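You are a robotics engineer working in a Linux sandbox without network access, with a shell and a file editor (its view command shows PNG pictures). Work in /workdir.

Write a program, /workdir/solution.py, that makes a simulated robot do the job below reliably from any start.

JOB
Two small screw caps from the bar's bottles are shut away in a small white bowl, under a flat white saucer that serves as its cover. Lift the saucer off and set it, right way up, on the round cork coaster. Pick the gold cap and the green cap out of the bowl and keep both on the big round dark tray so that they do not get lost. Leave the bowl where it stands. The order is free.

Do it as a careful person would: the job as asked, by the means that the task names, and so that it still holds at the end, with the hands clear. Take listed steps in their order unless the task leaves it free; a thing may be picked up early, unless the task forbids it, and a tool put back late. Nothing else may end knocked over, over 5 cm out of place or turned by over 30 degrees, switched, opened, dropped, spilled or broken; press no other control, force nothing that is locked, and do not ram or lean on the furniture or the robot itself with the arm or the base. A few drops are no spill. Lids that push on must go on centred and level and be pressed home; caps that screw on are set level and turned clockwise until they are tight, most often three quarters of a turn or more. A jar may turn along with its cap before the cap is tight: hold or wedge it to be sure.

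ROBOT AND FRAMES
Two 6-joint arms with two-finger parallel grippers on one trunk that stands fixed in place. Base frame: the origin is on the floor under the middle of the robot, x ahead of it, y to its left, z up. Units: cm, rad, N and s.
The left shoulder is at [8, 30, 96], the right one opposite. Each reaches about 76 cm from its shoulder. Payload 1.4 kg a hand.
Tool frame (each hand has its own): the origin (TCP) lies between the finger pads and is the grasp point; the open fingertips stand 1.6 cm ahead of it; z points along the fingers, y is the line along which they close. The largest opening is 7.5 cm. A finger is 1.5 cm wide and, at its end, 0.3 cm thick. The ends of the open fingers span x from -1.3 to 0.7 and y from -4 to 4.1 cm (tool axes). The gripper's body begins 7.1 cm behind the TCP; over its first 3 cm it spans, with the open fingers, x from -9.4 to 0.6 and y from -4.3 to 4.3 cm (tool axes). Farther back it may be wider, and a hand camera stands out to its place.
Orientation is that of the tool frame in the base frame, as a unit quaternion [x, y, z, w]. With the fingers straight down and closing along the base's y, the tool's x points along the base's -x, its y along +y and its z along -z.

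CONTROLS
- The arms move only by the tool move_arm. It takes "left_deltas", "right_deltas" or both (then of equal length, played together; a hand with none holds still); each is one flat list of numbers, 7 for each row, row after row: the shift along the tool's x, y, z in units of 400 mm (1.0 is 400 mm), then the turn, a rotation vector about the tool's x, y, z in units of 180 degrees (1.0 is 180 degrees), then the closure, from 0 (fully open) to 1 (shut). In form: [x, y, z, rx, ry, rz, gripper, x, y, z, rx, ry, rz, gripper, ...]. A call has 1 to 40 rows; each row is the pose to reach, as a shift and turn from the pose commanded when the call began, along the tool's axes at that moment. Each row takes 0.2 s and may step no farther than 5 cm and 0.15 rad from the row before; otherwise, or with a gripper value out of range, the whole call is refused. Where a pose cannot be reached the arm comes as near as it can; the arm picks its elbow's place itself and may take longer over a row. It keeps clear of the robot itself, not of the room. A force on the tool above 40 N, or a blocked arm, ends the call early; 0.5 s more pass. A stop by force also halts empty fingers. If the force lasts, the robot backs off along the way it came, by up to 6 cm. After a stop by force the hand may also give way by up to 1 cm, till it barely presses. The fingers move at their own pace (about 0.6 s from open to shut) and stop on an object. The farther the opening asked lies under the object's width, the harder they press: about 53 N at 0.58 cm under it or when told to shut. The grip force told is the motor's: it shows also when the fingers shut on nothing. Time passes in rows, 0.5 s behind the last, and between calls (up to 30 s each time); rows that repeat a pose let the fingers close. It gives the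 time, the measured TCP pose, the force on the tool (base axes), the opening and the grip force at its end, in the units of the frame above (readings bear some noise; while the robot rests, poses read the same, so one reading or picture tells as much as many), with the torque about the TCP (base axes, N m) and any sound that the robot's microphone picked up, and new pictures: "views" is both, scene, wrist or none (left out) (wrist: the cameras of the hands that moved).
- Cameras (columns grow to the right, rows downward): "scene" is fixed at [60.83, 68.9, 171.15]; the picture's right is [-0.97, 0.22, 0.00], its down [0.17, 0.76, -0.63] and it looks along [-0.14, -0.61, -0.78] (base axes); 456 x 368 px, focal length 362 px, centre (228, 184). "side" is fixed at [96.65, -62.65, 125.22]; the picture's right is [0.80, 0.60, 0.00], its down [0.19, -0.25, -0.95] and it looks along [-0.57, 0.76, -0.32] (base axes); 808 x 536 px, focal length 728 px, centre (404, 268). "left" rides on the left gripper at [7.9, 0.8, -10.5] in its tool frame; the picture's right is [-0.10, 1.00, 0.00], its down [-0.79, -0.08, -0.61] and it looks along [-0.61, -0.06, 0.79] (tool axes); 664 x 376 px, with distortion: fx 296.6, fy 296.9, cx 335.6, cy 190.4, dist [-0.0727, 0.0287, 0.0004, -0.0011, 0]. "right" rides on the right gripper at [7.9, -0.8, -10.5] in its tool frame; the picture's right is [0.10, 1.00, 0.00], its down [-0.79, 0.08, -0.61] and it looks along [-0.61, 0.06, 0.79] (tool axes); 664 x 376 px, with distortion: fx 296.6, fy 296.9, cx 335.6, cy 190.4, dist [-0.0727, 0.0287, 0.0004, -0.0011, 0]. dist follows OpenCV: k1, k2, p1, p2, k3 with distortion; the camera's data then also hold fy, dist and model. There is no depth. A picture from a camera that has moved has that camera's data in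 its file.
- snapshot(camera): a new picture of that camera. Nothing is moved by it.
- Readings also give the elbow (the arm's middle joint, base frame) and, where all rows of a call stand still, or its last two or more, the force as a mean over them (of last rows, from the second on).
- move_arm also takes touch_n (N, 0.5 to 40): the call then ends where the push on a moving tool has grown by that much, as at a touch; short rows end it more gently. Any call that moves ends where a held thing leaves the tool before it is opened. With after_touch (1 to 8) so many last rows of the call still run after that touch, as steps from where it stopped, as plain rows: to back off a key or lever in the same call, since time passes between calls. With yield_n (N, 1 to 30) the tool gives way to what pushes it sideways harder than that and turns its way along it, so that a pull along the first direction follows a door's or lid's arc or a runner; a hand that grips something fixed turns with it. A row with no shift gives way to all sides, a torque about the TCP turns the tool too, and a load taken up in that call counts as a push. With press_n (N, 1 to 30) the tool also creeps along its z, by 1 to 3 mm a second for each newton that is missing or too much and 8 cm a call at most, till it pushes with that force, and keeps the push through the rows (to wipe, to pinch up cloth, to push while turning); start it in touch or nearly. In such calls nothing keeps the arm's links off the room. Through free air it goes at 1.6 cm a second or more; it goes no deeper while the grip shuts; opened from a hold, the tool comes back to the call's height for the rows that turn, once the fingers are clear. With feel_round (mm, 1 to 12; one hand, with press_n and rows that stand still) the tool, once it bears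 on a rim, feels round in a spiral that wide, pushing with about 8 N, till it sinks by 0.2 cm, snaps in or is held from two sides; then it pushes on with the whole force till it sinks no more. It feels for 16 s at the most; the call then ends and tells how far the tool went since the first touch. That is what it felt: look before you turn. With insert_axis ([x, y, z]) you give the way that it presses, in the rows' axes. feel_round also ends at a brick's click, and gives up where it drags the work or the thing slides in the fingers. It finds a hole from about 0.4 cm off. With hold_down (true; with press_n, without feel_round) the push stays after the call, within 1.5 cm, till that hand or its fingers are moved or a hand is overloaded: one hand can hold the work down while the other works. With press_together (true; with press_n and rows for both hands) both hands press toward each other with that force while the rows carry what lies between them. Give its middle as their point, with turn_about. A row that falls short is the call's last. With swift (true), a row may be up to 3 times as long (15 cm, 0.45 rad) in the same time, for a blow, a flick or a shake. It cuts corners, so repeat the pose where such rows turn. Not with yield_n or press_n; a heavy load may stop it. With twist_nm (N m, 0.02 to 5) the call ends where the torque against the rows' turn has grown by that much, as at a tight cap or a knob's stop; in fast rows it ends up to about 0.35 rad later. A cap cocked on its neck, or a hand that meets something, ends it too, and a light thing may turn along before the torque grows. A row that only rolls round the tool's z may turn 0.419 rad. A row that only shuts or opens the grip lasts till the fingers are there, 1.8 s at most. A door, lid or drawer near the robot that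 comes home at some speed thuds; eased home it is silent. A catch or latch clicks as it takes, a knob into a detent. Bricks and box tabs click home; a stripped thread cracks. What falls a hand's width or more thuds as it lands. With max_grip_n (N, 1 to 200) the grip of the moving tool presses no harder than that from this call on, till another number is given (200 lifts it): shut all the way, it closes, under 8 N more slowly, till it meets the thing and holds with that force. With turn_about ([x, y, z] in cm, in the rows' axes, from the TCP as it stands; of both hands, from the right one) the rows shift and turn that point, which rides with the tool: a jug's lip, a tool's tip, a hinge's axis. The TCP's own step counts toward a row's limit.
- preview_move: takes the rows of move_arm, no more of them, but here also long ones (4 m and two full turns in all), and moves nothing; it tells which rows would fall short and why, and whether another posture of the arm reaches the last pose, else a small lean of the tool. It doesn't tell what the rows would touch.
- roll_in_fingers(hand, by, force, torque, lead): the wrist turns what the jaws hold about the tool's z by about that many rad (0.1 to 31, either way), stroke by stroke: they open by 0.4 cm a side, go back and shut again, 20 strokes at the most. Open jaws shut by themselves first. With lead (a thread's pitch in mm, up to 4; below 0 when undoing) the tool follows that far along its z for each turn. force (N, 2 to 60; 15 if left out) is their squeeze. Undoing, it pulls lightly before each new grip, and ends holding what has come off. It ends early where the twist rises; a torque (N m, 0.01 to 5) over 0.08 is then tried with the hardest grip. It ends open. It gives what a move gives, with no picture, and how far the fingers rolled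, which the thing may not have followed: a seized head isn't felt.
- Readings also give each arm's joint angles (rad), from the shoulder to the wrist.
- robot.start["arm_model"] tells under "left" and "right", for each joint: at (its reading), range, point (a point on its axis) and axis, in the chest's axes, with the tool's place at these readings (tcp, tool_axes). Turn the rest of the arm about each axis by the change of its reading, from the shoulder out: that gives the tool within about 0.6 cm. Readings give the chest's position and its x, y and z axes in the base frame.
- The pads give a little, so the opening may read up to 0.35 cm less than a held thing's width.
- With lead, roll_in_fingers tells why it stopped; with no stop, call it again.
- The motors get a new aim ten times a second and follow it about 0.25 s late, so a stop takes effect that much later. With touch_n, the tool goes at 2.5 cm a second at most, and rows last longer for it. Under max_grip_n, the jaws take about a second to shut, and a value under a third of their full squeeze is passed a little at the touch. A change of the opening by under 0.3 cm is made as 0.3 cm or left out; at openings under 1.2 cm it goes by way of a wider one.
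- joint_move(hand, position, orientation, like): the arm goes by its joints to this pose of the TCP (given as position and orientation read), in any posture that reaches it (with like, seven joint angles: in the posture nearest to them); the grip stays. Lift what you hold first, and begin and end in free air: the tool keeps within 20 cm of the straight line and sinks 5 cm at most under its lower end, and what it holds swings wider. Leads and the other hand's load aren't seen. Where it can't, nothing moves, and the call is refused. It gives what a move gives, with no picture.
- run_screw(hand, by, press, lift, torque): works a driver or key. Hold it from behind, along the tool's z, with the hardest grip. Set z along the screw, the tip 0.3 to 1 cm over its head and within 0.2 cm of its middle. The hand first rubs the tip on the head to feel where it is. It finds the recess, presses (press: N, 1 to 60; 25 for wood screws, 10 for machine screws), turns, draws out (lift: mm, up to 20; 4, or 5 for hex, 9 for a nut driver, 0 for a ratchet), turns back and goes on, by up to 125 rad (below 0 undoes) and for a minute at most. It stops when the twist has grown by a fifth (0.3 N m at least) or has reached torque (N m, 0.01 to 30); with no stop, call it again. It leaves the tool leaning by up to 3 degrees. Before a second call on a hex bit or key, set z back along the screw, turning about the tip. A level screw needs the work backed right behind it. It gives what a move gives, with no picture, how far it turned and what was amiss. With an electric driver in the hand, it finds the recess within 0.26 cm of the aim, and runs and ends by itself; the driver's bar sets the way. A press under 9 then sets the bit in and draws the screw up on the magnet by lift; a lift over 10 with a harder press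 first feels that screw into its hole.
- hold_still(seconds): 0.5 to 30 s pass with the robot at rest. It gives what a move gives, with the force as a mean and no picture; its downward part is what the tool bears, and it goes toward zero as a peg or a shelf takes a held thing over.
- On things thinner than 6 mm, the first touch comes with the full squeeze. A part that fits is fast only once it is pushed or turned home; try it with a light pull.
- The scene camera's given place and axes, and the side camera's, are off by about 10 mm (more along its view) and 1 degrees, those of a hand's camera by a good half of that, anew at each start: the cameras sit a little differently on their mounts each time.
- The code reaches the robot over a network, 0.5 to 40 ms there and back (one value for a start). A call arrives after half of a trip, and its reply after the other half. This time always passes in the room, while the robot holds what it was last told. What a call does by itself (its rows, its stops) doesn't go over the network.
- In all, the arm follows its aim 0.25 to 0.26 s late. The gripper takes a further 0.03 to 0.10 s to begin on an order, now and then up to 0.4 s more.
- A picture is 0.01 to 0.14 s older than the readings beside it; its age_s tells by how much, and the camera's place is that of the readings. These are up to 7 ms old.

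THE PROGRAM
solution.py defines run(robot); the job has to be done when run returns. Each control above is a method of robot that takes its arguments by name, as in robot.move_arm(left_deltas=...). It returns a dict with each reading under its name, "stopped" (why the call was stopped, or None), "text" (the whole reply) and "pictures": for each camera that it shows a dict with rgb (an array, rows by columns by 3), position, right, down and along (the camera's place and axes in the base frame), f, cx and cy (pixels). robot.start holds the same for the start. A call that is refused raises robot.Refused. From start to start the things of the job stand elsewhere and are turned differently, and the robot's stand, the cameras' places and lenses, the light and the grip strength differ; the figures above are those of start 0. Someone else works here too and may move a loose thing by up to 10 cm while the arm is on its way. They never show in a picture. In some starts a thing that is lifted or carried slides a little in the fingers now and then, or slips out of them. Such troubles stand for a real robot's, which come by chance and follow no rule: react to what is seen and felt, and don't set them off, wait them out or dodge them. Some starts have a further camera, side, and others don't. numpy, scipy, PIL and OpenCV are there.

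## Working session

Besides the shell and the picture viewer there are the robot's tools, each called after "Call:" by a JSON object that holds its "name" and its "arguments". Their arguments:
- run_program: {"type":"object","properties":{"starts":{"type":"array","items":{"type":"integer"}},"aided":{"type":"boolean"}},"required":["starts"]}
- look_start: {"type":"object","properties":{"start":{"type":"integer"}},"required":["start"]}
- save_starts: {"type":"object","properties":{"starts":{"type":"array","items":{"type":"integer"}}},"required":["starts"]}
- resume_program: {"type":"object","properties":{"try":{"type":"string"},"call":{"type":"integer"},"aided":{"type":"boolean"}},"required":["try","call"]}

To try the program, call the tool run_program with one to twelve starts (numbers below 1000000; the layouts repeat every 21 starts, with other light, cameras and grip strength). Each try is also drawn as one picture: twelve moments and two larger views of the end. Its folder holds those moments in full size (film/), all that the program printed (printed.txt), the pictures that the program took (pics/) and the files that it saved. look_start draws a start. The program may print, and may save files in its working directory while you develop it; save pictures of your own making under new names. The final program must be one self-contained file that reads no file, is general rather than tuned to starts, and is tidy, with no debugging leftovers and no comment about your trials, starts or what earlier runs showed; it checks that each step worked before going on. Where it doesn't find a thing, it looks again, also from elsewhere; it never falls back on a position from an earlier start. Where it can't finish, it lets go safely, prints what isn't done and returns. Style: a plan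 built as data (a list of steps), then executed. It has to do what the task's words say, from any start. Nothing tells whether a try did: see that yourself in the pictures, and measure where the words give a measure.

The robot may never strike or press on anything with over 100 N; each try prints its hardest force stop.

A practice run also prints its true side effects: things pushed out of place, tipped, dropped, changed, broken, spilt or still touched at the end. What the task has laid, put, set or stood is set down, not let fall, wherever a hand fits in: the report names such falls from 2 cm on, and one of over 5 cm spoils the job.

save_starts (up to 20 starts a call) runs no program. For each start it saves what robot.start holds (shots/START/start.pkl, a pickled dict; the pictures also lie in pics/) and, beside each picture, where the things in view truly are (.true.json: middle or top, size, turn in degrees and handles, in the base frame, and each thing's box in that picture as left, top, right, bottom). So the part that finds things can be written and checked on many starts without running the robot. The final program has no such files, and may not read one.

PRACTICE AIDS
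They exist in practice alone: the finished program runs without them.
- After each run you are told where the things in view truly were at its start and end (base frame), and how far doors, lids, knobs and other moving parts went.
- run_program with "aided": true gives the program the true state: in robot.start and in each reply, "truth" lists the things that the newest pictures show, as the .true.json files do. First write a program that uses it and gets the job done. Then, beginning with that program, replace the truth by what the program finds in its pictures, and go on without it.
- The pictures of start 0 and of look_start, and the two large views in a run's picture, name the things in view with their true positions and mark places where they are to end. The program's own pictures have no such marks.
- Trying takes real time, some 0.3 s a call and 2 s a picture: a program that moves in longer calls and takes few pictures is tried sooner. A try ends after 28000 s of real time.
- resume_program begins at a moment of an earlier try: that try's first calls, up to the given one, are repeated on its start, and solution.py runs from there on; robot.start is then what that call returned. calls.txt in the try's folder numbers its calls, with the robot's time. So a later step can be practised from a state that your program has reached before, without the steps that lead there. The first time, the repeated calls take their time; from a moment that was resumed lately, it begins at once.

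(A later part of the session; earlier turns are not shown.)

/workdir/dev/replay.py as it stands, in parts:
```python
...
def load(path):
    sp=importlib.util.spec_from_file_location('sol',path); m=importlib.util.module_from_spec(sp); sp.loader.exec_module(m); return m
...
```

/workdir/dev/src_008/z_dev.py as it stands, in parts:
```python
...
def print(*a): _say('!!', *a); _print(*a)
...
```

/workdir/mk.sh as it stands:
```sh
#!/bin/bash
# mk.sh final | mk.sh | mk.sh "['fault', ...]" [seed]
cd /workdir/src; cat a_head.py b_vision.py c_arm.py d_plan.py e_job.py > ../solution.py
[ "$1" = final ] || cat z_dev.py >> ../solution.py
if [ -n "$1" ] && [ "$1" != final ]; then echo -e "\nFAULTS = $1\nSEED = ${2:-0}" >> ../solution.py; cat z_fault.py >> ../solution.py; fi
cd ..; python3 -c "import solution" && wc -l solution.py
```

Call:
{"name": "run_program", "arguments": {"starts": [7,15,16,17,18,19,20,21,27,29], "aided": true}}

```text
start 7: the program ran to its end; ended at 191 s after 109 calls; force stops 0; side effects: none; picture: runs/009_start7/film.png
truly, at the start (base frame, cm): lemon slice dish middle [63.0, -6.0, 93.8], turned 90.0 degrees; spare coaster middle [49.4, -28.8, 90.3], turned 59.0 degrees; round tray middle [55.1, 25.9, 91.2], turned -178.0 degrees; berry bowl middle [63.0, -6.0, 91.4], turned 90.0 degrees; bar spoon middle [76.6, -39.5, 91.4], turned 91.0 degrees; spirit measure middle [79.5, -22.5, 95.4], turned 90.0 degrees; top bar drawer unit drawer middle [69.5, -59.5, 77.7], slid to 0.0 (shut 0.0, open 47.5); right glass cupboard door middle [49.7, 44.6, 51.0], turned to 0.0 degrees (shut 0.0, open 108.0)
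truly, at the end (base frame, cm): lemon slice dish middle [50.0, -29.0, 91.5], turned 81.0 degrees; spare coaster middle [49.8, -28.9, 90.3], turned 59.0 degrees; lid middle [57.4, 26.0, 91.4], turned 123.0 degrees; round tray middle [55.1, 25.9, 91.2], turned -178.0 degrees; lid middle [49.6, 19.0, 91.4], turned 148.0 degrees; lemon half middle [59.0, -71.5, 94.0], turned -170.0 degrees; wooden board middle [56.5, -80.0, 91.1], turned 93.0 degrees
truly, parts that move: top bar drawer unit drawer slides from 0 (shut) to 475 (open) mm: 0 at the start, 0 to 0 on the way, 0 at the end; right glass cupboard door turns from 0 (shut) to 108 (open) degrees: 0 at the start, 0 to 0 on the way, 0 at the end
While trying to set the saucer on the coaster: the right hand was stopped: stopped in row 12 (right hand): the held thing left the tool; the commanded pose is now the measured one
t 191.2 calls 109 ['!!MOVED spare coaster [49.4, -28.8, 90.3] [49.8, -28.9, 90.3] t 85.2']

start 15: the program ran to its end; ended at 141 s after 79 calls; force stops 0; side effects: none; picture: runs/009_start15/film.png
truly, at the start (base frame, cm): lemon slice dish middle [58.0, -6.0, 93.8], turned 90.0 degrees; spare coaster middle [54.2, -30.5, 90.3], turned 8.0 degrees; round tray middle [50.3, 16.0, 91.2], turned -178.0 degrees; berry bowl middle [58.0, -6.0, 91.4], turned 90.0 degrees; right glass cupboard door middle [44.7, 44.6, 51.0], turned to 0.0 degrees (shut 0.0, open 108.0); bar spoon middle [71.6, -39.5, 91.4], turned 91.0 degrees
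truly, at the end (base frame, cm): lemon slice dish middle [54.4, -30.2, 91.5], turned 66.0 degrees; spare coaster middle [54.7, -30.6, 90.3], turned 8.0 degrees; lid middle [44.7, 10.7, 91.4], turned 135.0 degrees; round tray middle [50.3, 16.0, 91.2], turned -178.0 degrees; lid middle [49.5, 16.0, 91.4], turned 132.0 degrees; lemon half middle [54.0, -71.5, 94.0], turned -170.0 degrees; lemon half middle [48.0, -80.0, 94.0], turned 140.0 degrees; wooden board middle [51.5, -80.0, 91.1], turned 93.0 degrees; bar spoon middle [71.6, -39.5, 91.4], turned 91.0 degrees
truly, parts that move: right glass cupboard door turns from 0 (shut) to 108 (open) degrees: 0 at the start, 0 to 0 on the way, 0 at the end; top bar drawer unit drawer slides from 0 (shut) to 475 (open) mm: 0 at the start, 0 to 0 on the way, 0 at the end
t 140.5 calls 79 ['!!MOVED spare coaster [54.2, -30.5, 90.3] [54.8, -30.6, 90.3] t 52.8']

start 16: the program ran to its end; ended at 142 s after 78 calls; force stops 0; side effects: none; picture: runs/009_start16/film.png
truly, at the start (base frame, cm): lemon slice dish middle [53.0, -11.0, 93.8], turned 90.0 degrees; spare coaster middle [56.9, -34.0, 90.3], turned -92.0 degrees; round tray middle [45.1, 18.4, 91.2], turned 89.0 degrees; berry bowl middle [53.0, -11.0, 91.4], turned 90.0 degrees; kitchen scale tare button middle [39.4, 79.5, 91.9], slid to -0.0 (shut 0.0, open 0.2); spirit measure middle [69.5, -27.5, 95.4], turned 90.0 degrees; bar spoon middle [66.6, -44.5, 91.4], turned 91.0 degrees; cut rocks glass middle [70.0, -5.0, 95.8], turned 80.0 degrees
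truly, at the end (base frame, cm): lemon slice dish middle [57.4, -34.0, 91.5], turned 61.0 degrees; spare coaster middle [57.2, -34.2, 90.3], turned -92.0 degrees; lid middle [39.9, 10.4, 91.4], turned 132.0 degrees; round tray middle [45.1, 18.4, 91.2], turned 89.0 degrees; lid middle [37.5, 17.9, 91.4], turned 137.0 degrees; kitchen scale tare button middle [39.4, 79.5, 91.9], slid to -0.0 (shut 0.0, open 0.2); bar spoon middle [66.6, -44.5, 91.4], turned 91.0 degrees; lemon half middle [43.0, -85.0, 94.0], turned 140.0 degrees; wooden board middle [46.5, -85.0, 91.1], turned 93.0 degrees; top bar drawer unit drawer middle [59.5, -64.5, 77.7], slid to 0.0 (shut 0.0, open 47.5); kitchen scale middle [48.0, 85.0, 90.9], turned -90.0 degrees; shot glass middle [65.5, -71.5, 93.0], turned 90.0 degrees; berry bowl middle [53.0, -11.0, 91.4], turned 90.0 degrees
truly, parts that move: kitchen scale tare button slides from 0 (shut) to 2 (open) mm: -0 at the start, -0 to -0 on the way, -0 at the end; top bar drawer unit drawer slides from 0 (shut) to 475 (open) mm: 0 at the start, 0 to 0 on the way, 0 at the end; second bar drawer unit drawer slides from 0 (shut) to 475 (open) mm: 0 at the start, 0 to 0 on the way, 0 at the end
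t 141.9 calls 78 ['!!MOVED spare coaster [56.9, -34.0, 90.3] [57.2, -34.2, 90.3] t 51.0']

start 17: the program ran to its end; ended at 141 s after 79 calls; force stops 0; side effects: none; picture: runs/009_start17/film.png
truly, at the start (base frame, cm): lemon slice dish middle [58.0, -6.0, 93.8], turned 90.0 degrees; spare coaster middle [56.1, -28.2, 90.3], turned -33.0 degrees; round tray middle [50.9, 22.8, 91.2], turned -95.0 degrees; berry bowl middle [58.0, -6.0, 91.4], turned 90.0 degrees; right glass cupboard door middle [44.7, 44.6, 51.0], turned to 0.0 degrees (shut 0.0, open 108.0); bar spoon middle [71.6, -39.5, 91.4], turned 91.0 degrees; spirit measure middle [74.5, -22.5, 95.4], turned 90.0 degrees
truly, at the end (base frame, cm): lemon slice dish middle [56.4, -28.2, 91.5], turned 68.0 degrees; spare coaster middle [56.4, -28.4, 90.3], turned -33.0 degrees; lid middle [46.3, 15.6, 91.4], turned 138.0 degrees; round tray middle [51.1, 23.0, 91.2], turned -95.0 degrees; lid middle [54.0, 13.3, 91.4], turned 132.0 degrees; lemon half middle [54.0, -71.5, 94.0], turned -170.0 degrees; lemon half middle [48.0, -80.0, 94.0], turned 140.0 degrees; wooden board middle [51.5, -80.0, 91.1], turned 93.0 degrees; bar spoon middle [71.6, -39.5, 91.4], turned 91.0 degrees
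truly, parts that move: right glass cupboard door turns from 0 (shut) to 108 (open) degrees: 0 at the start, 0 to 0 on the way, 0 at the end; top bar drawer unit drawer slides from 0 (shut) to 475 (open) mm: 0 at the start, 0 to 0 on the way, 0 at the end
t 140.8 calls 79 ['!!MOVED spare coaster [56.1, -28.2, 90.3] [56.4, -28.4, 90.3] t 53.2']

start 18: the program ran to its end; ended at 134 s after 75 calls; force stops 0; side effects: none; picture: runs/009_start18/film.png
truly, at the start (base frame, cm): lemon slice dish middle [48.0, -6.0, 93.8], turned 90.0 degrees; spare coaster middle [42.2, -24.9, 90.3], turned -44.0 degrees; round tray middle [41.9, 17.6, 91.2], turned 104.0 degrees; berry bowl middle [48.0, -6.0, 91.4], turned 90.0 degrees; bar spoon middle [61.6, -39.5, 91.4], turned 91.0 degrees; spirit measure middle [64.5, -22.5, 95.4], turned 90.0 degrees; steel shaker middle [69.5, -32.5, 99.8], turned 90.0 degrees
truly, at the end (base frame, cm): lemon slice dish middle [42.6, -24.9, 91.5], turned 69.0 degrees; spare coaster middle [42.7, -24.9, 90.3], turned -44.0 degrees; lid middle [40.0, 11.5, 91.4], turned 134.0 degrees; round tray middle [41.9, 17.6, 91.2], turned 104.0 degrees; lid middle [34.1, 14.9, 91.4], turned 144.0 degrees; lemon half middle [44.0, -71.5, 94.0], turned -170.0 degrees; bar spoon middle [61.6, -39.5, 91.4], turned 91.0 degrees; lemon half middle [38.0, -80.0, 94.0], turned 140.0 degrees; wooden board middle [41.5, -80.0, 91.1], turned 93.0 degrees; shot glass middle [60.5, -66.5, 93.0], turned 90.0 degrees; top bar drawer unit drawer middle [54.5, -59.5, 77.7], slid to 0.0 (shut 0.0, open 47.5); steel shaker middle [69.5, -32.5, 99.8], turned 90.0 degrees; juice beaker middle [59.0, -76.0, 94.3], turned 90.0 degrees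; spirit measure middle [64.5, -22.5, 95.4], turned 90.0 degrees
truly, parts that move: top bar drawer unit drawer slides from 0 (shut) to 475 (open) mm: 0 at the start, 0 to 0 on the way, 0 at the end
t 133.8 calls 75 ['!!MOVED spare coaster [42.2, -24.9, 90.3] [42.7, -24.9, 90.3] t 48.1']

start 19: the program ran to its end; ended at 149 s after 88 calls; force stops 0; side effects: none; picture: runs/009_start19/film.png
truly, at the start (base frame, cm): lemon slice dish middle [58.0, -6.0, 93.8], turned 90.0 degrees; spare coaster middle [59.8, -35.7, 90.3], turned -26.0 degrees; round tray middle [51.0, 19.0, 91.2], turned 7.0 degrees; berry bowl middle [58.0, -6.0, 91.4], turned 90.0 degrees; right glass cupboard door middle [44.7, 44.6, 51.0], turned to 0.0 degrees (shut 0.0, open 108.0); bar spoon middle [71.6, -39.5, 91.4], turned 91.0 degrees; spirit measure middle [74.5, -22.5, 95.4], turned 90.0 degrees
truly, at the end (base frame, cm): lemon slice dish middle [59.9, -35.6, 91.5], turned 60.0 degrees; spare coaster middle [60.2, -35.8, 90.3], turned -26.0 degrees; lid middle [45.9, 14.6, 91.4], turned 131.0 degrees; round tray middle [51.0, 19.0, 91.2], turned 7.0 degrees; lid middle [50.8, 10.0, 91.4], turned 127.0 degrees; lemon half middle [54.0, -71.5, 94.0], turned -170.0 degrees; lemon half middle [48.0, -80.0, 94.0], turned 140.0 degrees; wooden board middle [51.5, -80.0, 91.1], turned 93.0 degrees; bar spoon middle [71.6, -39.5, 91.4], turned 91.0 degrees
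truly, parts that move: right glass cupboard door turns from 0 (shut) to 108 (open) degrees: 0 at the start, 0 to 0 on the way, 0 at the end; top bar drawer unit drawer slides from 0 (shut) to 475 (open) mm: 0 at the start, 0 to 0 on the way, 0 at the end; second bar drawer unit drawer slides from 0 (shut) to 475 (open) mm: 0 at the start, 0 to 0 on the way, 0 at the end; kitchen scale tare button slides from 0 (shut) to 2 (open) mm: -0 at the start, -0 to -0 on the way, -0 at the end
t 149.1 calls 88 ['!!MOVED spare coaster [59.8, -35.7, 90.3] [60.2, -35.8, 90.3] t 60.5']

start 20: the program ran to its end; ended at 142 s after 82 calls; force stops 0; side effects: none; picture: runs/009_start20/film.png
truly, at the start (base frame, cm): lemon slice dish middle [53.0, -11.0, 93.8], turned 90.0 degrees; spare coaster middle [44.0, -36.9, 90.3], turned 21.0 degrees; round tray middle [44.8, 15.4, 91.2], turned -1.0 degrees; berry bowl middle [53.0, -11.0, 91.4], turned 90.0 degrees; right glass cupboard door middle [39.7, 39.6, 51.0], turned to 0.0 degrees (shut 0.0, open 108.0); spirit measure middle [69.5, -27.5, 95.4], turned 90.0 degrees; bar spoon middle [66.6, -44.5, 91.4], turned 91.0 degrees; cut rocks glass middle [70.0, -5.0, 95.8], turned 80.0 degrees
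truly, at the end (base frame, cm): lemon slice dish middle [44.5, -36.9, 91.5], turned 59.0 degrees; spare coaster middle [44.7, -37.2, 90.3], turned 22.0 degrees; lid middle [39.9, 9.9, 91.4], turned 125.0 degrees; round tray middle [44.8, 15.4, 91.2], turned -1.0 degrees; lid middle [45.1, 5.3, 91.4], turned 125.0 degrees; lemon half middle [49.0, -76.5, 94.0], turned -170.0 degrees; bar spoon middle [66.6, -44.5, 91.4], turned 91.0 degrees; lemon half middle [43.0, -85.0, 94.0], turned 140.0 degrees; wooden board middle [46.5, -85.0, 91.1], turned 93.0 degrees; top bar drawer unit drawer middle [59.5, -64.5, 77.7], slid to 0.0 (shut 0.0, open 47.5); kitchen scale middle [48.0, 85.0, 90.9], turned -90.0 degrees; shot glass middle [65.5, -71.5, 93.0], turned 90.0 degrees
truly, parts that move: right glass cupboard door turns from 0 (shut) to 108 (open) degrees: 0 at the start, 0 to 0 on the way, 0 at the end; top bar drawer unit drawer slides from 0 (shut) to 475 (open) mm: 0 at the start, 0 to 0 on the way, 0 at the end; kitchen scale tare button slides from 0 (shut) to 2 (open) mm: -0 at the start, -0 to -0 on the way, -0 at the end
t 141.7 calls 82 ['!!MOVED spare coaster [44.0, -36.9, 90.3] [44.7, -37.2, 90.3] t 58.1']

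start 21: the program ran to its end; ended at 162 s after 89 calls; force stops 0; side effects: none; picture: runs/009_start21/film.png
truly, at the start (base frame, cm): lemon slice dish middle [63.0, 4.0, 93.8], turned 90.0 degrees; spare coaster middle [53.5, -24.4, 90.3], turned 94.0 degrees; round tray middle [54.7, 33.2, 91.2], turned -180.0 degrees; bar spoon middle [76.6, -29.5, 91.4], turned 91.0 degrees; top bar drawer unit drawer middle [69.5, -49.5, 77.7], slid to 0.0 (shut 0.0, open 47.5); lemon half middle [59.0, -61.5, 94.0], turned -170.0 degrees; berry bowl middle [63.0, 4.0, 91.4], turned 90.0 degrees; lemon half middle [53.0, -70.0, 94.0], turned 140.0 degrees; spirit measure middle [79.5, -12.5, 95.4], turned 90.0 degrees; second bar drawer unit drawer middle [69.5, -49.5, 63.4], slid to 0.0 (shut 0.0, open 47.5); wooden board middle [56.5, -70.0, 91.1], turned 93.0 degrees; shot glass middle [75.5, -56.5, 93.0], turned 90.0 degrees
truly, at the end (base frame, cm): lemon slice dish middle [53.7, -24.3, 91.5], turned 69.0 degrees; spare coaster middle [53.9, -24.4, 90.3], turned 95.0 degrees; lid middle [55.5, 33.5, 91.4], turned 104.0 degrees; round tray middle [54.7, 33.2, 91.2], turned -180.0 degrees; lid middle [52.6, 27.8, 91.4], turned 79.0 degrees; lemon half middle [59.0, -61.5, 94.0], turned -170.0 degrees; lemon half middle [53.0, -70.0, 94.0], turned 140.0 degrees; wooden board middle [56.5, -70.0, 91.1], turned 93.0 degrees; lemon half middle [60.0, -78.5, 94.0], turned 90.0 degrees
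truly, parts that move: top bar drawer unit drawer slides from 0 (shut) to 475 (open) mm: 0 at the start, 0 to 0 on the way, 0 at the end; second bar drawer unit drawer slides from 0 (shut) to 475 (open) mm: 0 at the start, 0 to 0 on the way, 0 at the end
t 161.5 calls 89 ['!!MOVED spare coaster [53.5, -24.4, 90.3] [53.9, -24.4, 90.3] t 58.4']

start 27: the program ran to its end; ended at 165 s after 88 calls; force stops 0; side effects: none; picture: runs/009_start27/film.png
truly, at the start (base frame, cm): lemon slice dish middle [63.0, -6.0, 93.8], turned 90.0 degrees; spare coaster middle [67.3, -30.7, 90.3], turned 76.0 degrees; round tray middle [55.5, 23.7, 91.2], turned -85.0 degrees; berry bowl middle [63.0, -6.0, 91.4], turned 90.0 degrees; bar spoon middle [76.6, -39.5, 91.4], turned 91.0 degrees; spirit measure middle [79.5, -22.5, 95.4], turned 90.0 degrees; top bar drawer unit drawer middle [69.5, -59.5, 77.7], slid to 0.0 (shut 0.0, open 47.5); right glass cupboard door middle [49.7, 44.6, 51.0], turned to 0.0 degrees (shut 0.0, open 108.0)
truly, at the end (base frame, cm): lemon slice dish middle [67.4, -30.7, 91.5], turned 67.0 degrees; spare coaster middle [67.7, -30.9, 90.3], turned 76.0 degrees; lid middle [55.5, 24.2, 91.4], turned 112.0 degrees; round tray middle [55.5, 23.7, 91.2], turned -85.0 degrees; lid middle [51.1, 16.6, 91.4], turned 151.0 degrees; lemon half middle [59.0, -71.5, 94.0], turned -170.0 degrees; lemon half middle [53.0, -80.0, 94.0], turned 140.0 degrees; wooden board middle [56.5, -80.0, 91.1], turned 93.0 degrees
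truly, parts that move: top bar drawer unit drawer slides from 0 (shut) to 475 (open) mm: 0 at the start, 0 to 0 on the way, 0 at the end; right glass cupboard door turns from 0 (shut) to 108 (open) degrees: 0 at the start, 0 to 0 on the way, 0 at the end; second bar drawer unit drawer slides from 0 (shut) to 475 (open) mm: 0 at the start, 0 to 0 on the way, 0 at the end
t 165.0 calls 88 ['!!MOVED spare coaster [67.3, -30.7, 90.3] [67.7, -30.9, 90.3] t 57.5']

start 29: the program ran to its end; ended at 146 s after 77 calls; force stops 0; side effects: none; picture: runs/009_start29/film.png
truly, at the start (base frame, cm): lemon slice dish middle [58.0, -11.0, 93.8], turned 90.0 degrees; spare coaster middle [50.5, -29.5, 90.3], turned 39.0 degrees; round tray middle [50.2, 20.5, 91.2], turned -91.0 degrees; berry bowl middle [58.0, -11.0, 91.4], turned 90.0 degrees; right glass cupboard door middle [44.7, 39.6, 51.0], turned to 0.0 degrees (shut 0.0, open 108.0); bar spoon middle [71.6, -44.5, 91.4], turned 91.0 degrees; spirit measure middle [74.5, -27.5, 95.4], turned 90.0 degrees
truly, at the end (base frame, cm): lemon slice dish middle [50.8, -29.3, 91.5], turned 74.0 degrees; spare coaster middle [51.0, -29.6, 90.3], turned 38.0 degrees; lid middle [46.1, 11.8, 91.4], turned 132.0 degrees; round tray middle [50.2, 20.5, 91.2], turned -91.0 degrees; lid middle [40.4, 16.5, 91.4], turned 139.0 degrees; lemon half middle [54.0, -76.5, 94.0], turned -170.0 degrees; lemon half middle [48.0, -85.0, 94.0], turned 140.0 degrees; bar spoon middle [71.6, -44.5, 91.4], turned 91.0 degrees
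truly, parts that move: right glass cupboard door turns from 0 (shut) to 108 (open) degrees: 0 at the start, 0 to 0 on the way, 0 at the end; top bar drawer unit drawer slides from 0 (shut) to 475 (open) mm: 0 at the start, 0 to 0 on the way, 0 at the end
t 145.9 calls 77 ['!!MOVED spare coaster [50.5, -29.5, 90.3] [51.1, -29.6, 90.3] t 52.8']
```

```bash
cd /workdir && sed -n '/pinch_saucer/,/seek_caps/p' runs/009_start7/trace.txt | cut -c1-175 | head -90; python3 - <<'EOF'
import pickle
L=pickle.load(open('/workdir/runs/009_start7/log.pkl','rb'))
for i,l in enumerate(L[:45]):
    t=[x for x in l[3].get('truth') or [] if 'dish' in x['name']]
    if t and l[0]=='move' or (t and 20<i<36): print(i,l[0],l[1][-30:],l[3].get('time_s'),t[0]['centre'],t[0]['tilt'],t[0]['yaw'],l[3].get('right_opening'),l[3].get('right_grasp_force'))
    if l[3].get('stopped'): print(l[3]['text'])
EOF
```

```text
#13 t36 pinch_saucer/travel/cross r to [ 53.8 -10.3  99.8] tilt 34 m 5.8 err [ 0.   -0.02  0.02] 0.2 sag [-1. -3.  1.] open 2.42 F 2
     sight saucer ±2.5 q 0.75 d [-0.04 -0.22  0.02] lean [ 0.1 -0.1] true-err [ 0.06 -0.68  0.02] tilt 0
       cal [63.07 -6.69] rise 0.43 lean [-0.9 -0.5  0. ]
#15 t38 pinch_saucer r to [55.7 -9.7 96.8] tilt 34 m 5.7 err [0.01 0.03 0.11] 0.3 sag [-1. -1. -1.] open 2.42 F 5
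     sight saucer ±2.5 q 0.74 d [ 0.14 -0.09 -0.08] lean [ 0.1 -0.1] true-err [ 0.21 -0.78 -0.08] tilt 0
       cal [63.21 -6.78] rise 0.50 lean [-1.  -0.6  0. ]
#17 t40 pinch_saucer r to [57.  -9.3 94.9] tilt 34 m 5.7 err [ 0.05 -0.06  0.11] 0.2 sag [-1. -1. -1.] open 2.42 F 6
     sight saucer ±2.5 q 0.71 d [ 0.08  0.13 -0.06] lean [-0.1 -0.2] true-err [ 0.29 -0.65 -0.06] tilt 0
       cal [63.29 -6.65] rise 0.59 lean [-1.2 -0.4  0. ]
#20 t44 lift_saucer r to [57.2 -9.3 97.5] tilt 34 m 5.7 err [-0.6  -0.28 -0.92] 2.3 sag [ -8.  -4. -25.] open 0.25 F 5
     watch_saucer saucer ±1.5 q 0.68 d [-0.18  0.01 -0.11] lean [1.5 0.3] true-err [ 0.19 -0.64  0.3 ] tilt 1
#22 t45 lift_saucer/hover_saucer r to [57.3 -9.2 96.4] tilt 33 m 5.7 err [-0.17  0.07 -0.15] 0.6 sag [ -9.  -3. -29.] open 0.25 F 1
     watch_saucer saucer ±1.5 q 0.72 d [-0.02 -0.03 -0.  ] lean [ 0.3 -0.2] true-err [ 0.09 -0.51  0.24] tilt 1
     glance coaster ±12 q 0.71 d [1.39 0.48 2.13] lean [ 1.2 -0.1] true-err [1.57 0.19 2.13] tilt 0
     glance coaster ±12 q 0.67 d [-0.25 -0.26 -0.18] lean [ 0.7 -0. ] true-err [-0.07 -0.55 -0.18] tilt 0
#26 t49 carry_saucer/hover_saucer r to [ 50.  -19.1  96.4] tilt 33 m 6.3 err [1.54 1.64 0.61] 2.6 sag [ -9.  -3. -29.] open 0.0 F 2
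!! While trying to set the saucer on the coaster: the right hand was stopped: stopped in row 12 (right hand): the held thing left the tool; the commanded pose is now the measu
#27 t52 recover r to [ 48.8 -18.2 102.1] tilt 35 m 6.3 err [ 0.03 -0.1   0.05] 0.5 sag [-1. -1. -1.] open 0.0 F 5
#28 t54 check_saucer/inspect/travel/cross r to [ 51.  -20.8 106.5] tilt 34 m 5.3 err [ 0.13  0.02 -0.  ] 0.4 sag [-3.  1. -2.] open 7.5 F 10
     sight saucer ±4.5 q 0.37 d [ 1.11  1.26 -0.99] lean [-11.8 -13.7] true-err [-0.08 -1.3   0.11] tilt 21
     sight saucer ±4.5 q 0.59 d [ 1.14  1.3  -1.08] lean [-12.7 -14.4] true-err [-0.05 -1.25  0.02] tilt 21
     sight coaster ±13 q 0.67 d [-0.39 -0.28  0.1 ] lean [0.  0.1] true-err [-0.21 -0.57  0.1 ] tilt 0
       cal [ 49.2  -29.34] rise 0.50 lean [-1.1 -0.4  0. ]
#30 t57 inspect/travel/cross r to [ 42.8 -31.2 100.1] tilt 34 m 5.7 err [-0.15 -0.13  0.19] 0.6 sag [-0. -0. -2.] open 7.5 F 5
     sight coaster ±4.5 q 0.60 d [ 0.23  0.01 -0.34] lean [ 0.8 -0. ] true-err [ 0.03 -0.54 -0.34] tilt 0
       cal [ 49.57 -29.34] rise 0.75 lean [-1.1 -1.2 -0. ]
     glance coaster ±6 q 0.70 d [ 1.94 -1.35  2.13] lean [1.3 0.1] true-err [ 2.11 -1.89  2.13] tilt 0
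     glance coaster ±6 q 0.67 d [ 0.57  0.4  -0.1 ] lean [ 0.7 -0. ] true-err [ 0.74 -0.14 -0.1 ] tilt 0
#34 t61 inspect/travel/cross r to [ 53.  -18.6 103.8] tilt 34 m 5.4 err [ 0.02  0.03 -0.07] 0.3 sag [-1. -0. -1.] open 7.5 F 7
     sight saucer ±4.5 q 0.64 d [0.03 0.5  0.25] lean [-13.7 -14.8] true-err [-0.03 -0.75  0.27] tilt 21
#36 t64 pinch_saucer/travel/cross r to [ 48.2 -16.3  96. ] tilt 51 m 8.6 err [-0.06 -0.09  0.13] 0.1 sag [ 1. -0. -3.] open 1.67 F 5
     sight saucer ±2.5 q 0.68 d [-0.16  0.   -0.07] lean [-13.  -15.7] true-err [-0.19 -0.75  0.2 ] tilt 21
#38 t66 pinch_saucer r to [ 50.7 -15.4  93.7] tilt 51 m 8.6 err [-0.04 -0.04 -0.22] 0.5 sag [-0. -0. -3.] open 1.67 F 7
     sight saucer ±2.5 q 0.72 d [ 0.18 -0.07 -0.11] lean [-13.3 -15.8] true-err [-0.01 -0.82  0.08] tilt 21
#40 t68 pinch_saucer r to [ 52.6 -14.8  92.1] tilt 51 m 8.6 err [0.01 0.09 0.17] 0.2 sag [-0. -0. -3.] open 1.67 F 5
     sight saucer ±2.5 q 0.71 d [ 0.15  0.1  -0.07] lean [-13.4 -16.2] true-err [ 0.14 -0.72  0.02] tilt 21
#42 t69 pinch_saucer r to [ 52.8 -14.7  92. ] tilt 51 m 8.6 err [0.07 0.08 0.21] 0.4 sag [-0. -0. -3.] open 1.67 F 4
     sight saucer ±2.5 q 0.67 d [-0.05 -0.04  0.01] lean [-13.1 -16.3] true-err [ 0.08 -0.77  0.02] tilt 21
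#45 t73 lift_saucer r to [ 52.8 -14.7  94.5] tilt 52 m 8.6 err [-0.77 -0.36 -1.38] 2.8 sag [ -7. -11. -25.] open 0.41 F 4
     watch_saucer saucer ±1.5 q 0.67 d [-0.3   0.24  0.09] lean [-12.2 -12.8] true-err [-0.08 -0.69  0.2 ] tilt 17
#47 t75 lift_saucer/hover_saucer r to [ 52.8 -15.2  96.2] tilt 33 m 7.9 err [-0.09  0.28 -0.17] 0.7 sag [ -6. -14. -22.] open 0.41 F 8
     watch_saucer saucer ±1.5 q 0.63 d [-0.5  -0.24  0.46] lean [ 2.  -1.2] true-err [-0.52 -0.58  0.93] tilt 1
     glance coaster ±12 q 0.71 d [1.14 0.43 1.94] lean [ 1.  -0.3] true-err [ 1.31 -0.11  1.94] tilt 0
     glance coaster ±12 q 0.68 d [0.92 1.13 0.65] lean [0.4 0.4] true-err [1.09 0.59 0.65] tilt 0
#51 t79 carry_saucer/hover_saucer r to [ 46.1 -25.6  95.6] tilt 35 m 6.9 err [-0.05  0.03 -0.01] 0.4 sag [ -7. -12. -26.] open 0.41 F 4
     watch_saucer saucer ±1.5 q 0.58 d [ 0.23  0.14 -0.41] lean [-1.4  1.9] true-err [-0.35 -0.6   0.39] tilt 1
     glance coaster ±12 q 0.06 d [-0.72  6.93  0.03] lean [0. 0.] true-err [-0.55  6.39  0.03] tilt 0
     glance coaster ±12 q 0.31 d [-0.14 -0.35 -0.21] lean [ 0.1 -0.3] true-err [ 0.03 -0.89 -0.21] tilt 0
#55 t82 carry_saucer/hover_saucer r to [ 43.4 -29.7  93.8] tilt 34 m 6.2 err [-0.01  0.01  0.02] 0.2 sag [ -8. -12. -27.] open 0.41 F 4
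     watch_saucer saucer ±1.5 q 0.65 d [ 0.26  0.   -0.08] lean [ 0.2 -0.3] true-err [-0.08 -0.53  0.19] tilt 1
     glance coaster ±12 q 0.07 d [ -1.16 -12.27  -1.53] lean [-0.8 -0.2] true-err [ -0.99 -12.81  -1.53] tilt 0
     glance coaster ±12 q 0.05 d [  3.93 -11.07  -0.54] lean [-0.6  0.1] true-err [  4.1  -11.61  -0.54] tilt 0
  !!MOVED spare coaster [49.4, -28.8, 90.3] [49.8, -28.9, 90.3] t 85.2
#59 t85 carry_saucer r to [ 43.2 -29.7  92.3] tilt 34 m 6.2 err [ 0.22 -0.09  0.26] 0.7 sag [-0. -0. -3.] open 0.41 F 5
#61 t89 carry_saucer/release r to [ 41.2 -29.9  95.8] tilt 34 m 6.2 err [0.02 0.04 0.18] 0.5 sag [-0. -0. -3.] open 2.39 F 2
#62 t91 check_saucer/inspect/travel/cross r to [ 41.9 -32.4 104.2] tilt 34 m 5.4 err [ 0.05 -0.1  -0.18] 0.5 sag [-2. -1. -3.] open 7.5 F 4
     sight saucer ±4.5 q 0.76 d [ 0.21 -0.34  0.19] lean [-0.1  0.8] true-err [ 0.01 -0.77  0.19] tilt 0
     sight coaster ±13 q 0.12 d [-0.69 -6.78 -0.05] lean [ 0.2 -0.1] true-err [-0.92 -7.22 -0.05] tilt 0
     glance coaster ±12 q 0.09 d [-4.89  0.25 -0.02] lean [-0. -0.] true-err [-5.12 -0.19 -0.02] tilt 0
     glance coaster ±12 q 0.09 d [ 4.17 -9.2   2.32] lean [0.5 0.6] true-err [ 3.94 -9.64  2.32] tilt 0
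#66 t97 seek_caps/inspect/travel/cross r to [57.9 -8.8 99.4] tilt 38 m 1.9 err [-0.04 -0.01  0.15] 0.4 sag [-2.  1. -5.] open 7.5 F 15
1 move park_hands 2.6 [63.0, -6.0, 93.8] 0 90.0 7.5 0.1
2 move park/cross 5.9 [63.0, -6.0, 93.8] 0 90.0 7.5 0.0
3 move park_hands 8.4 [63.0, -6.0, 93.8] 0 90.0 7.5 0.1
4 move park/cross 11.5 [63.0, -6.0, 93.8] 0 90.0 7.5 0.0
7 move inspect/travel/cross 28.0 [63.0, -6.0, 93.8] 0 90.0 7.5 0.1
11 move inspect/travel/cross 33.4 [63.0, -6.0, 93.8] 0 90.0 7.5 0.0
13 move pinch_saucer/travel/cross 35.5 [63.0, -6.0, 93.8] 0 90.0 2.42 0.0
15 move pinch_saucer 37.6 [63.0, -6.0, 93.8] 0 90.0 2.42 0.0
17 move pinch_saucer 39.8 [63.0, -6.0, 93.8] 0 90.0 2.42 0.0
19 move pinch_saucer 41.6 [63.0, -6.1, 93.9] 1 89.0 0.27 54.2
20 move lift_saucer 43.5 [62.4, -6.4, 94.9] 1 89.0 0.25 54.1
21 snap lift_saucer/watch_saucer None [62.4, -6.4, 94.9] 1 89.0 None None
22 move lift_saucer/hover_saucer 45.0 [63.0, -6.1, 94.7] 1 89.0 0.25 54.4
23 snap ucer/hover_saucer/watch_saucer None [63.0, -6.1, 94.7] 1 89.0 None None
24 snap aucer/moved_coaster/fixed_view None [63.0, -6.1, 94.7] 1 89.0 None None
25 snap aucer/moved_coaster/fixed_view None [63.0, -6.1, 94.7] 1 89.0 None None
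26 move carry_saucer/hover_saucer 49.0 [59.1, -13.4, 92.7] 21 85.0 0.0 40.1
time_s: 49.0
left_position: [30.96, 47.08, 105.97]
left_orientation: [-0.29, 0.941, 0.053, 0.166]
left_force: [0.1, -0.8, -0.5]
left_moment: [-0.02, 0.01, 0.02]
left_opening: 7.5
left_grasp_force: 0.1
left_joint angles: [-0.599, 0.003, 0.0, 1.499, 1.29, 1.574, -0.002]
left_elbow: [7.69, 31.18, 122.41]
right_position: [51.59, -17.51, 96.45]
right_orientation: [0.747, -0.594, 0.179, -0.239]
right_force: [0.2, 0.7, 1.7]
right_moment: [0.01, 0.01, -0.02]
right_opening: 0.0
right_grasp_force: 40.1
right_joint angles: [0.386, 0.281, 0.0, 1.733, 0.527, 1.644, -1.435]
right_elbow: [14.59, -26.49, 121.4]
right joints allow a turn about the tool's z of: [3.665, -0.524]
chest position: [-0.01, 0.0, 95.99]
chest axes: [[1.0, 0.0, 0.0], [0.0, 1.0, 0.0], [0.0, 0.0, 1.0]]
stopped in row 12 (right hand): the held thing left the tool; the commanded pose is now the measured one
27 move recover 51.7 [59.1, -13.4, 92.7] 21 85.0 0.0 39.9
28 move ck_saucer/inspect/travel/cross 53.5 [59.1, -13.4, 92.7] 21 85.0 7.5 0.1
29 snap check_saucer/inspect None [59.1, -13.4, 92.7] 21 85.0 None None
30 move inspect/travel/cross 57.4 [59.1, -13.4, 92.7] 21 85.0 7.5 0.1
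31 snap inspect None [59.1, -13.4, 92.7] 21 85.0 None None
32 snap mark_coaster/fixed_view None [59.1, -13.4, 92.7] 21 85.0 None None
33 snap mark_coaster/fixed_view None [59.1, -13.4, 92.7] 21 85.0 None None
34 move inspect/travel/cross 61.2 [59.1, -13.4, 92.7] 21 85.0 7.5 0.0
35 snap inspect None [59.1, -13.4, 92.7] 21 85.0 None None
36 move pinch_saucer/travel/cross 63.5 [59.1, -13.4, 92.7] 21 85.0 1.67 0.1
38 move pinch_saucer 65.6 [59.1, -13.4, 92.7] 21 85.0 1.67 0.0
40 move pinch_saucer 67.9 [59.1, -13.4, 92.7] 21 85.0 1.67 0.1
42 move pinch_saucer 69.4 [59.1, -13.4, 92.7] 21 85.0 1.67 0.1
44 move pinch_saucer 71.2 [59.1, -13.2, 92.9] 20 88.0 0.41 53.7
```

```bash
cd /workdir && ./mk.sh "['noside+coaster','noside+coaster_late','noside+coaster_after','coaster_after','noside+slipcap','slipcap+tray','noside+slipsaucer','slipsaucer+bowl2','noside+bowl+tray','relay']" 1 && cat > dev/sum.py <<'EOF'
import sys,pickle,glob,numpy as np
# one line per run: the end state from the truth in the log (aided runs)
for d in sorted(glob.glob(f'/workdir/runs/{sys.argv[1]}')):
    try: L=pickle.load(open(d+'/log.pkl','rb'))
    except Exception as e: print(d,e); continue
    T={};T0={}
    for l in L:
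        tr=l[3].get('truth') or []
        c=[t for t in tr if t['name']=='lid']
        if len(c)==2: T['caps']=c
        for t in tr: T[t['name']]=t; T0.setdefault(t['name'],t)
    xy=lambda t:np.array(t['centre'][:2]); n=np.linalg.norm
    print(d[14:],'saucer off %.1f tilt %d z %.1f'%(n(xy(T['lemon slice dish'])-xy(T['spare coaster'])),T['lemon slice dish']['tilt'],T['lemon slice dish']['centre'][2]),
      '| caps',[(round(float(n(xy(c)-xy(T['round tray']))),1),c['centre'][2],c['tilt']) for c in T.get('caps',[])],
      '| moved',{k[:12]:round(float(n(xy(T[k])-xy(T0[k]))),1) for k in T0 if k not in('lid','lemon slice dish','lemon half') and n(xy(T[k])-xy(T0[k]))>.15})
EOF
python3 dev/sum.py '009*'
```

```text
1443 solution.py
009_start15 saucer off 0.5 tilt 0 z 91.5 | caps [(7.7, 91.4, 0), (0.8, 91.4, 0)] | moved {'spare coaste': 0.5, 'bar mat': 45.3}
009_start16 saucer off 0.3 tilt 0 z 91.5 | caps [(9.5, 91.4, 0), (7.6, 91.4, 0)] | moved {'spare coaste': 0.4, 'bar mat': 45.3}
009_start17 saucer off 0.2 tilt 0 z 91.5 | caps [(8.8, 91.4, 0), (10.1, 91.4, 0)] | moved {'spare coaste': 0.4, 'round tray': 0.3, 'bar mat': 45.3}
009_start18 saucer off 0.1 tilt 0 z 91.5 | caps [(6.4, 91.4, 0), (8.3, 91.4, 0)] | moved {'spare coaste': 0.5, 'bar mat': 45.3}
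009_start19 saucer off 0.4 tilt 0 z 91.5 | caps [(6.7, 91.4, 0), (9.0, 91.4, 0)] | moved {'spare coaste': 0.4, 'bar mat': 45.3}
009_start20 saucer off 0.4 tilt 0 z 91.5 | caps [(7.4, 91.4, 0), (10.1, 91.4, 0)] | moved {'spare coaste': 0.8}
009_start21 saucer off 0.2 tilt 0 z 91.5 | caps [(0.9, 91.4, 0), (5.8, 91.4, 0)] | moved {'spare coaste': 0.4, 'bar mat': 45.3}
009_start27 saucer off 0.4 tilt 0 z 91.5 | caps [(0.5, 91.4, 0), (8.4, 91.4, 0)] | moved {'spare coaste': 0.4, 'bar mat': 45.3}
009_start29 saucer off 0.4 tilt 0 z 91.5 | caps [(9.6, 91.4, 0), (10.6, 91.4, 0)] | moved {'spare coaste': 0.5, 'bar mat': 45.3}
009_start7 saucer off 0.2 tilt 0 z 91.5 | caps [(2.3, 91.4, 0), (8.8, 91.4, 0)] | moved {'spare coaste': 0.4, 'bar mat': 45.3}
```

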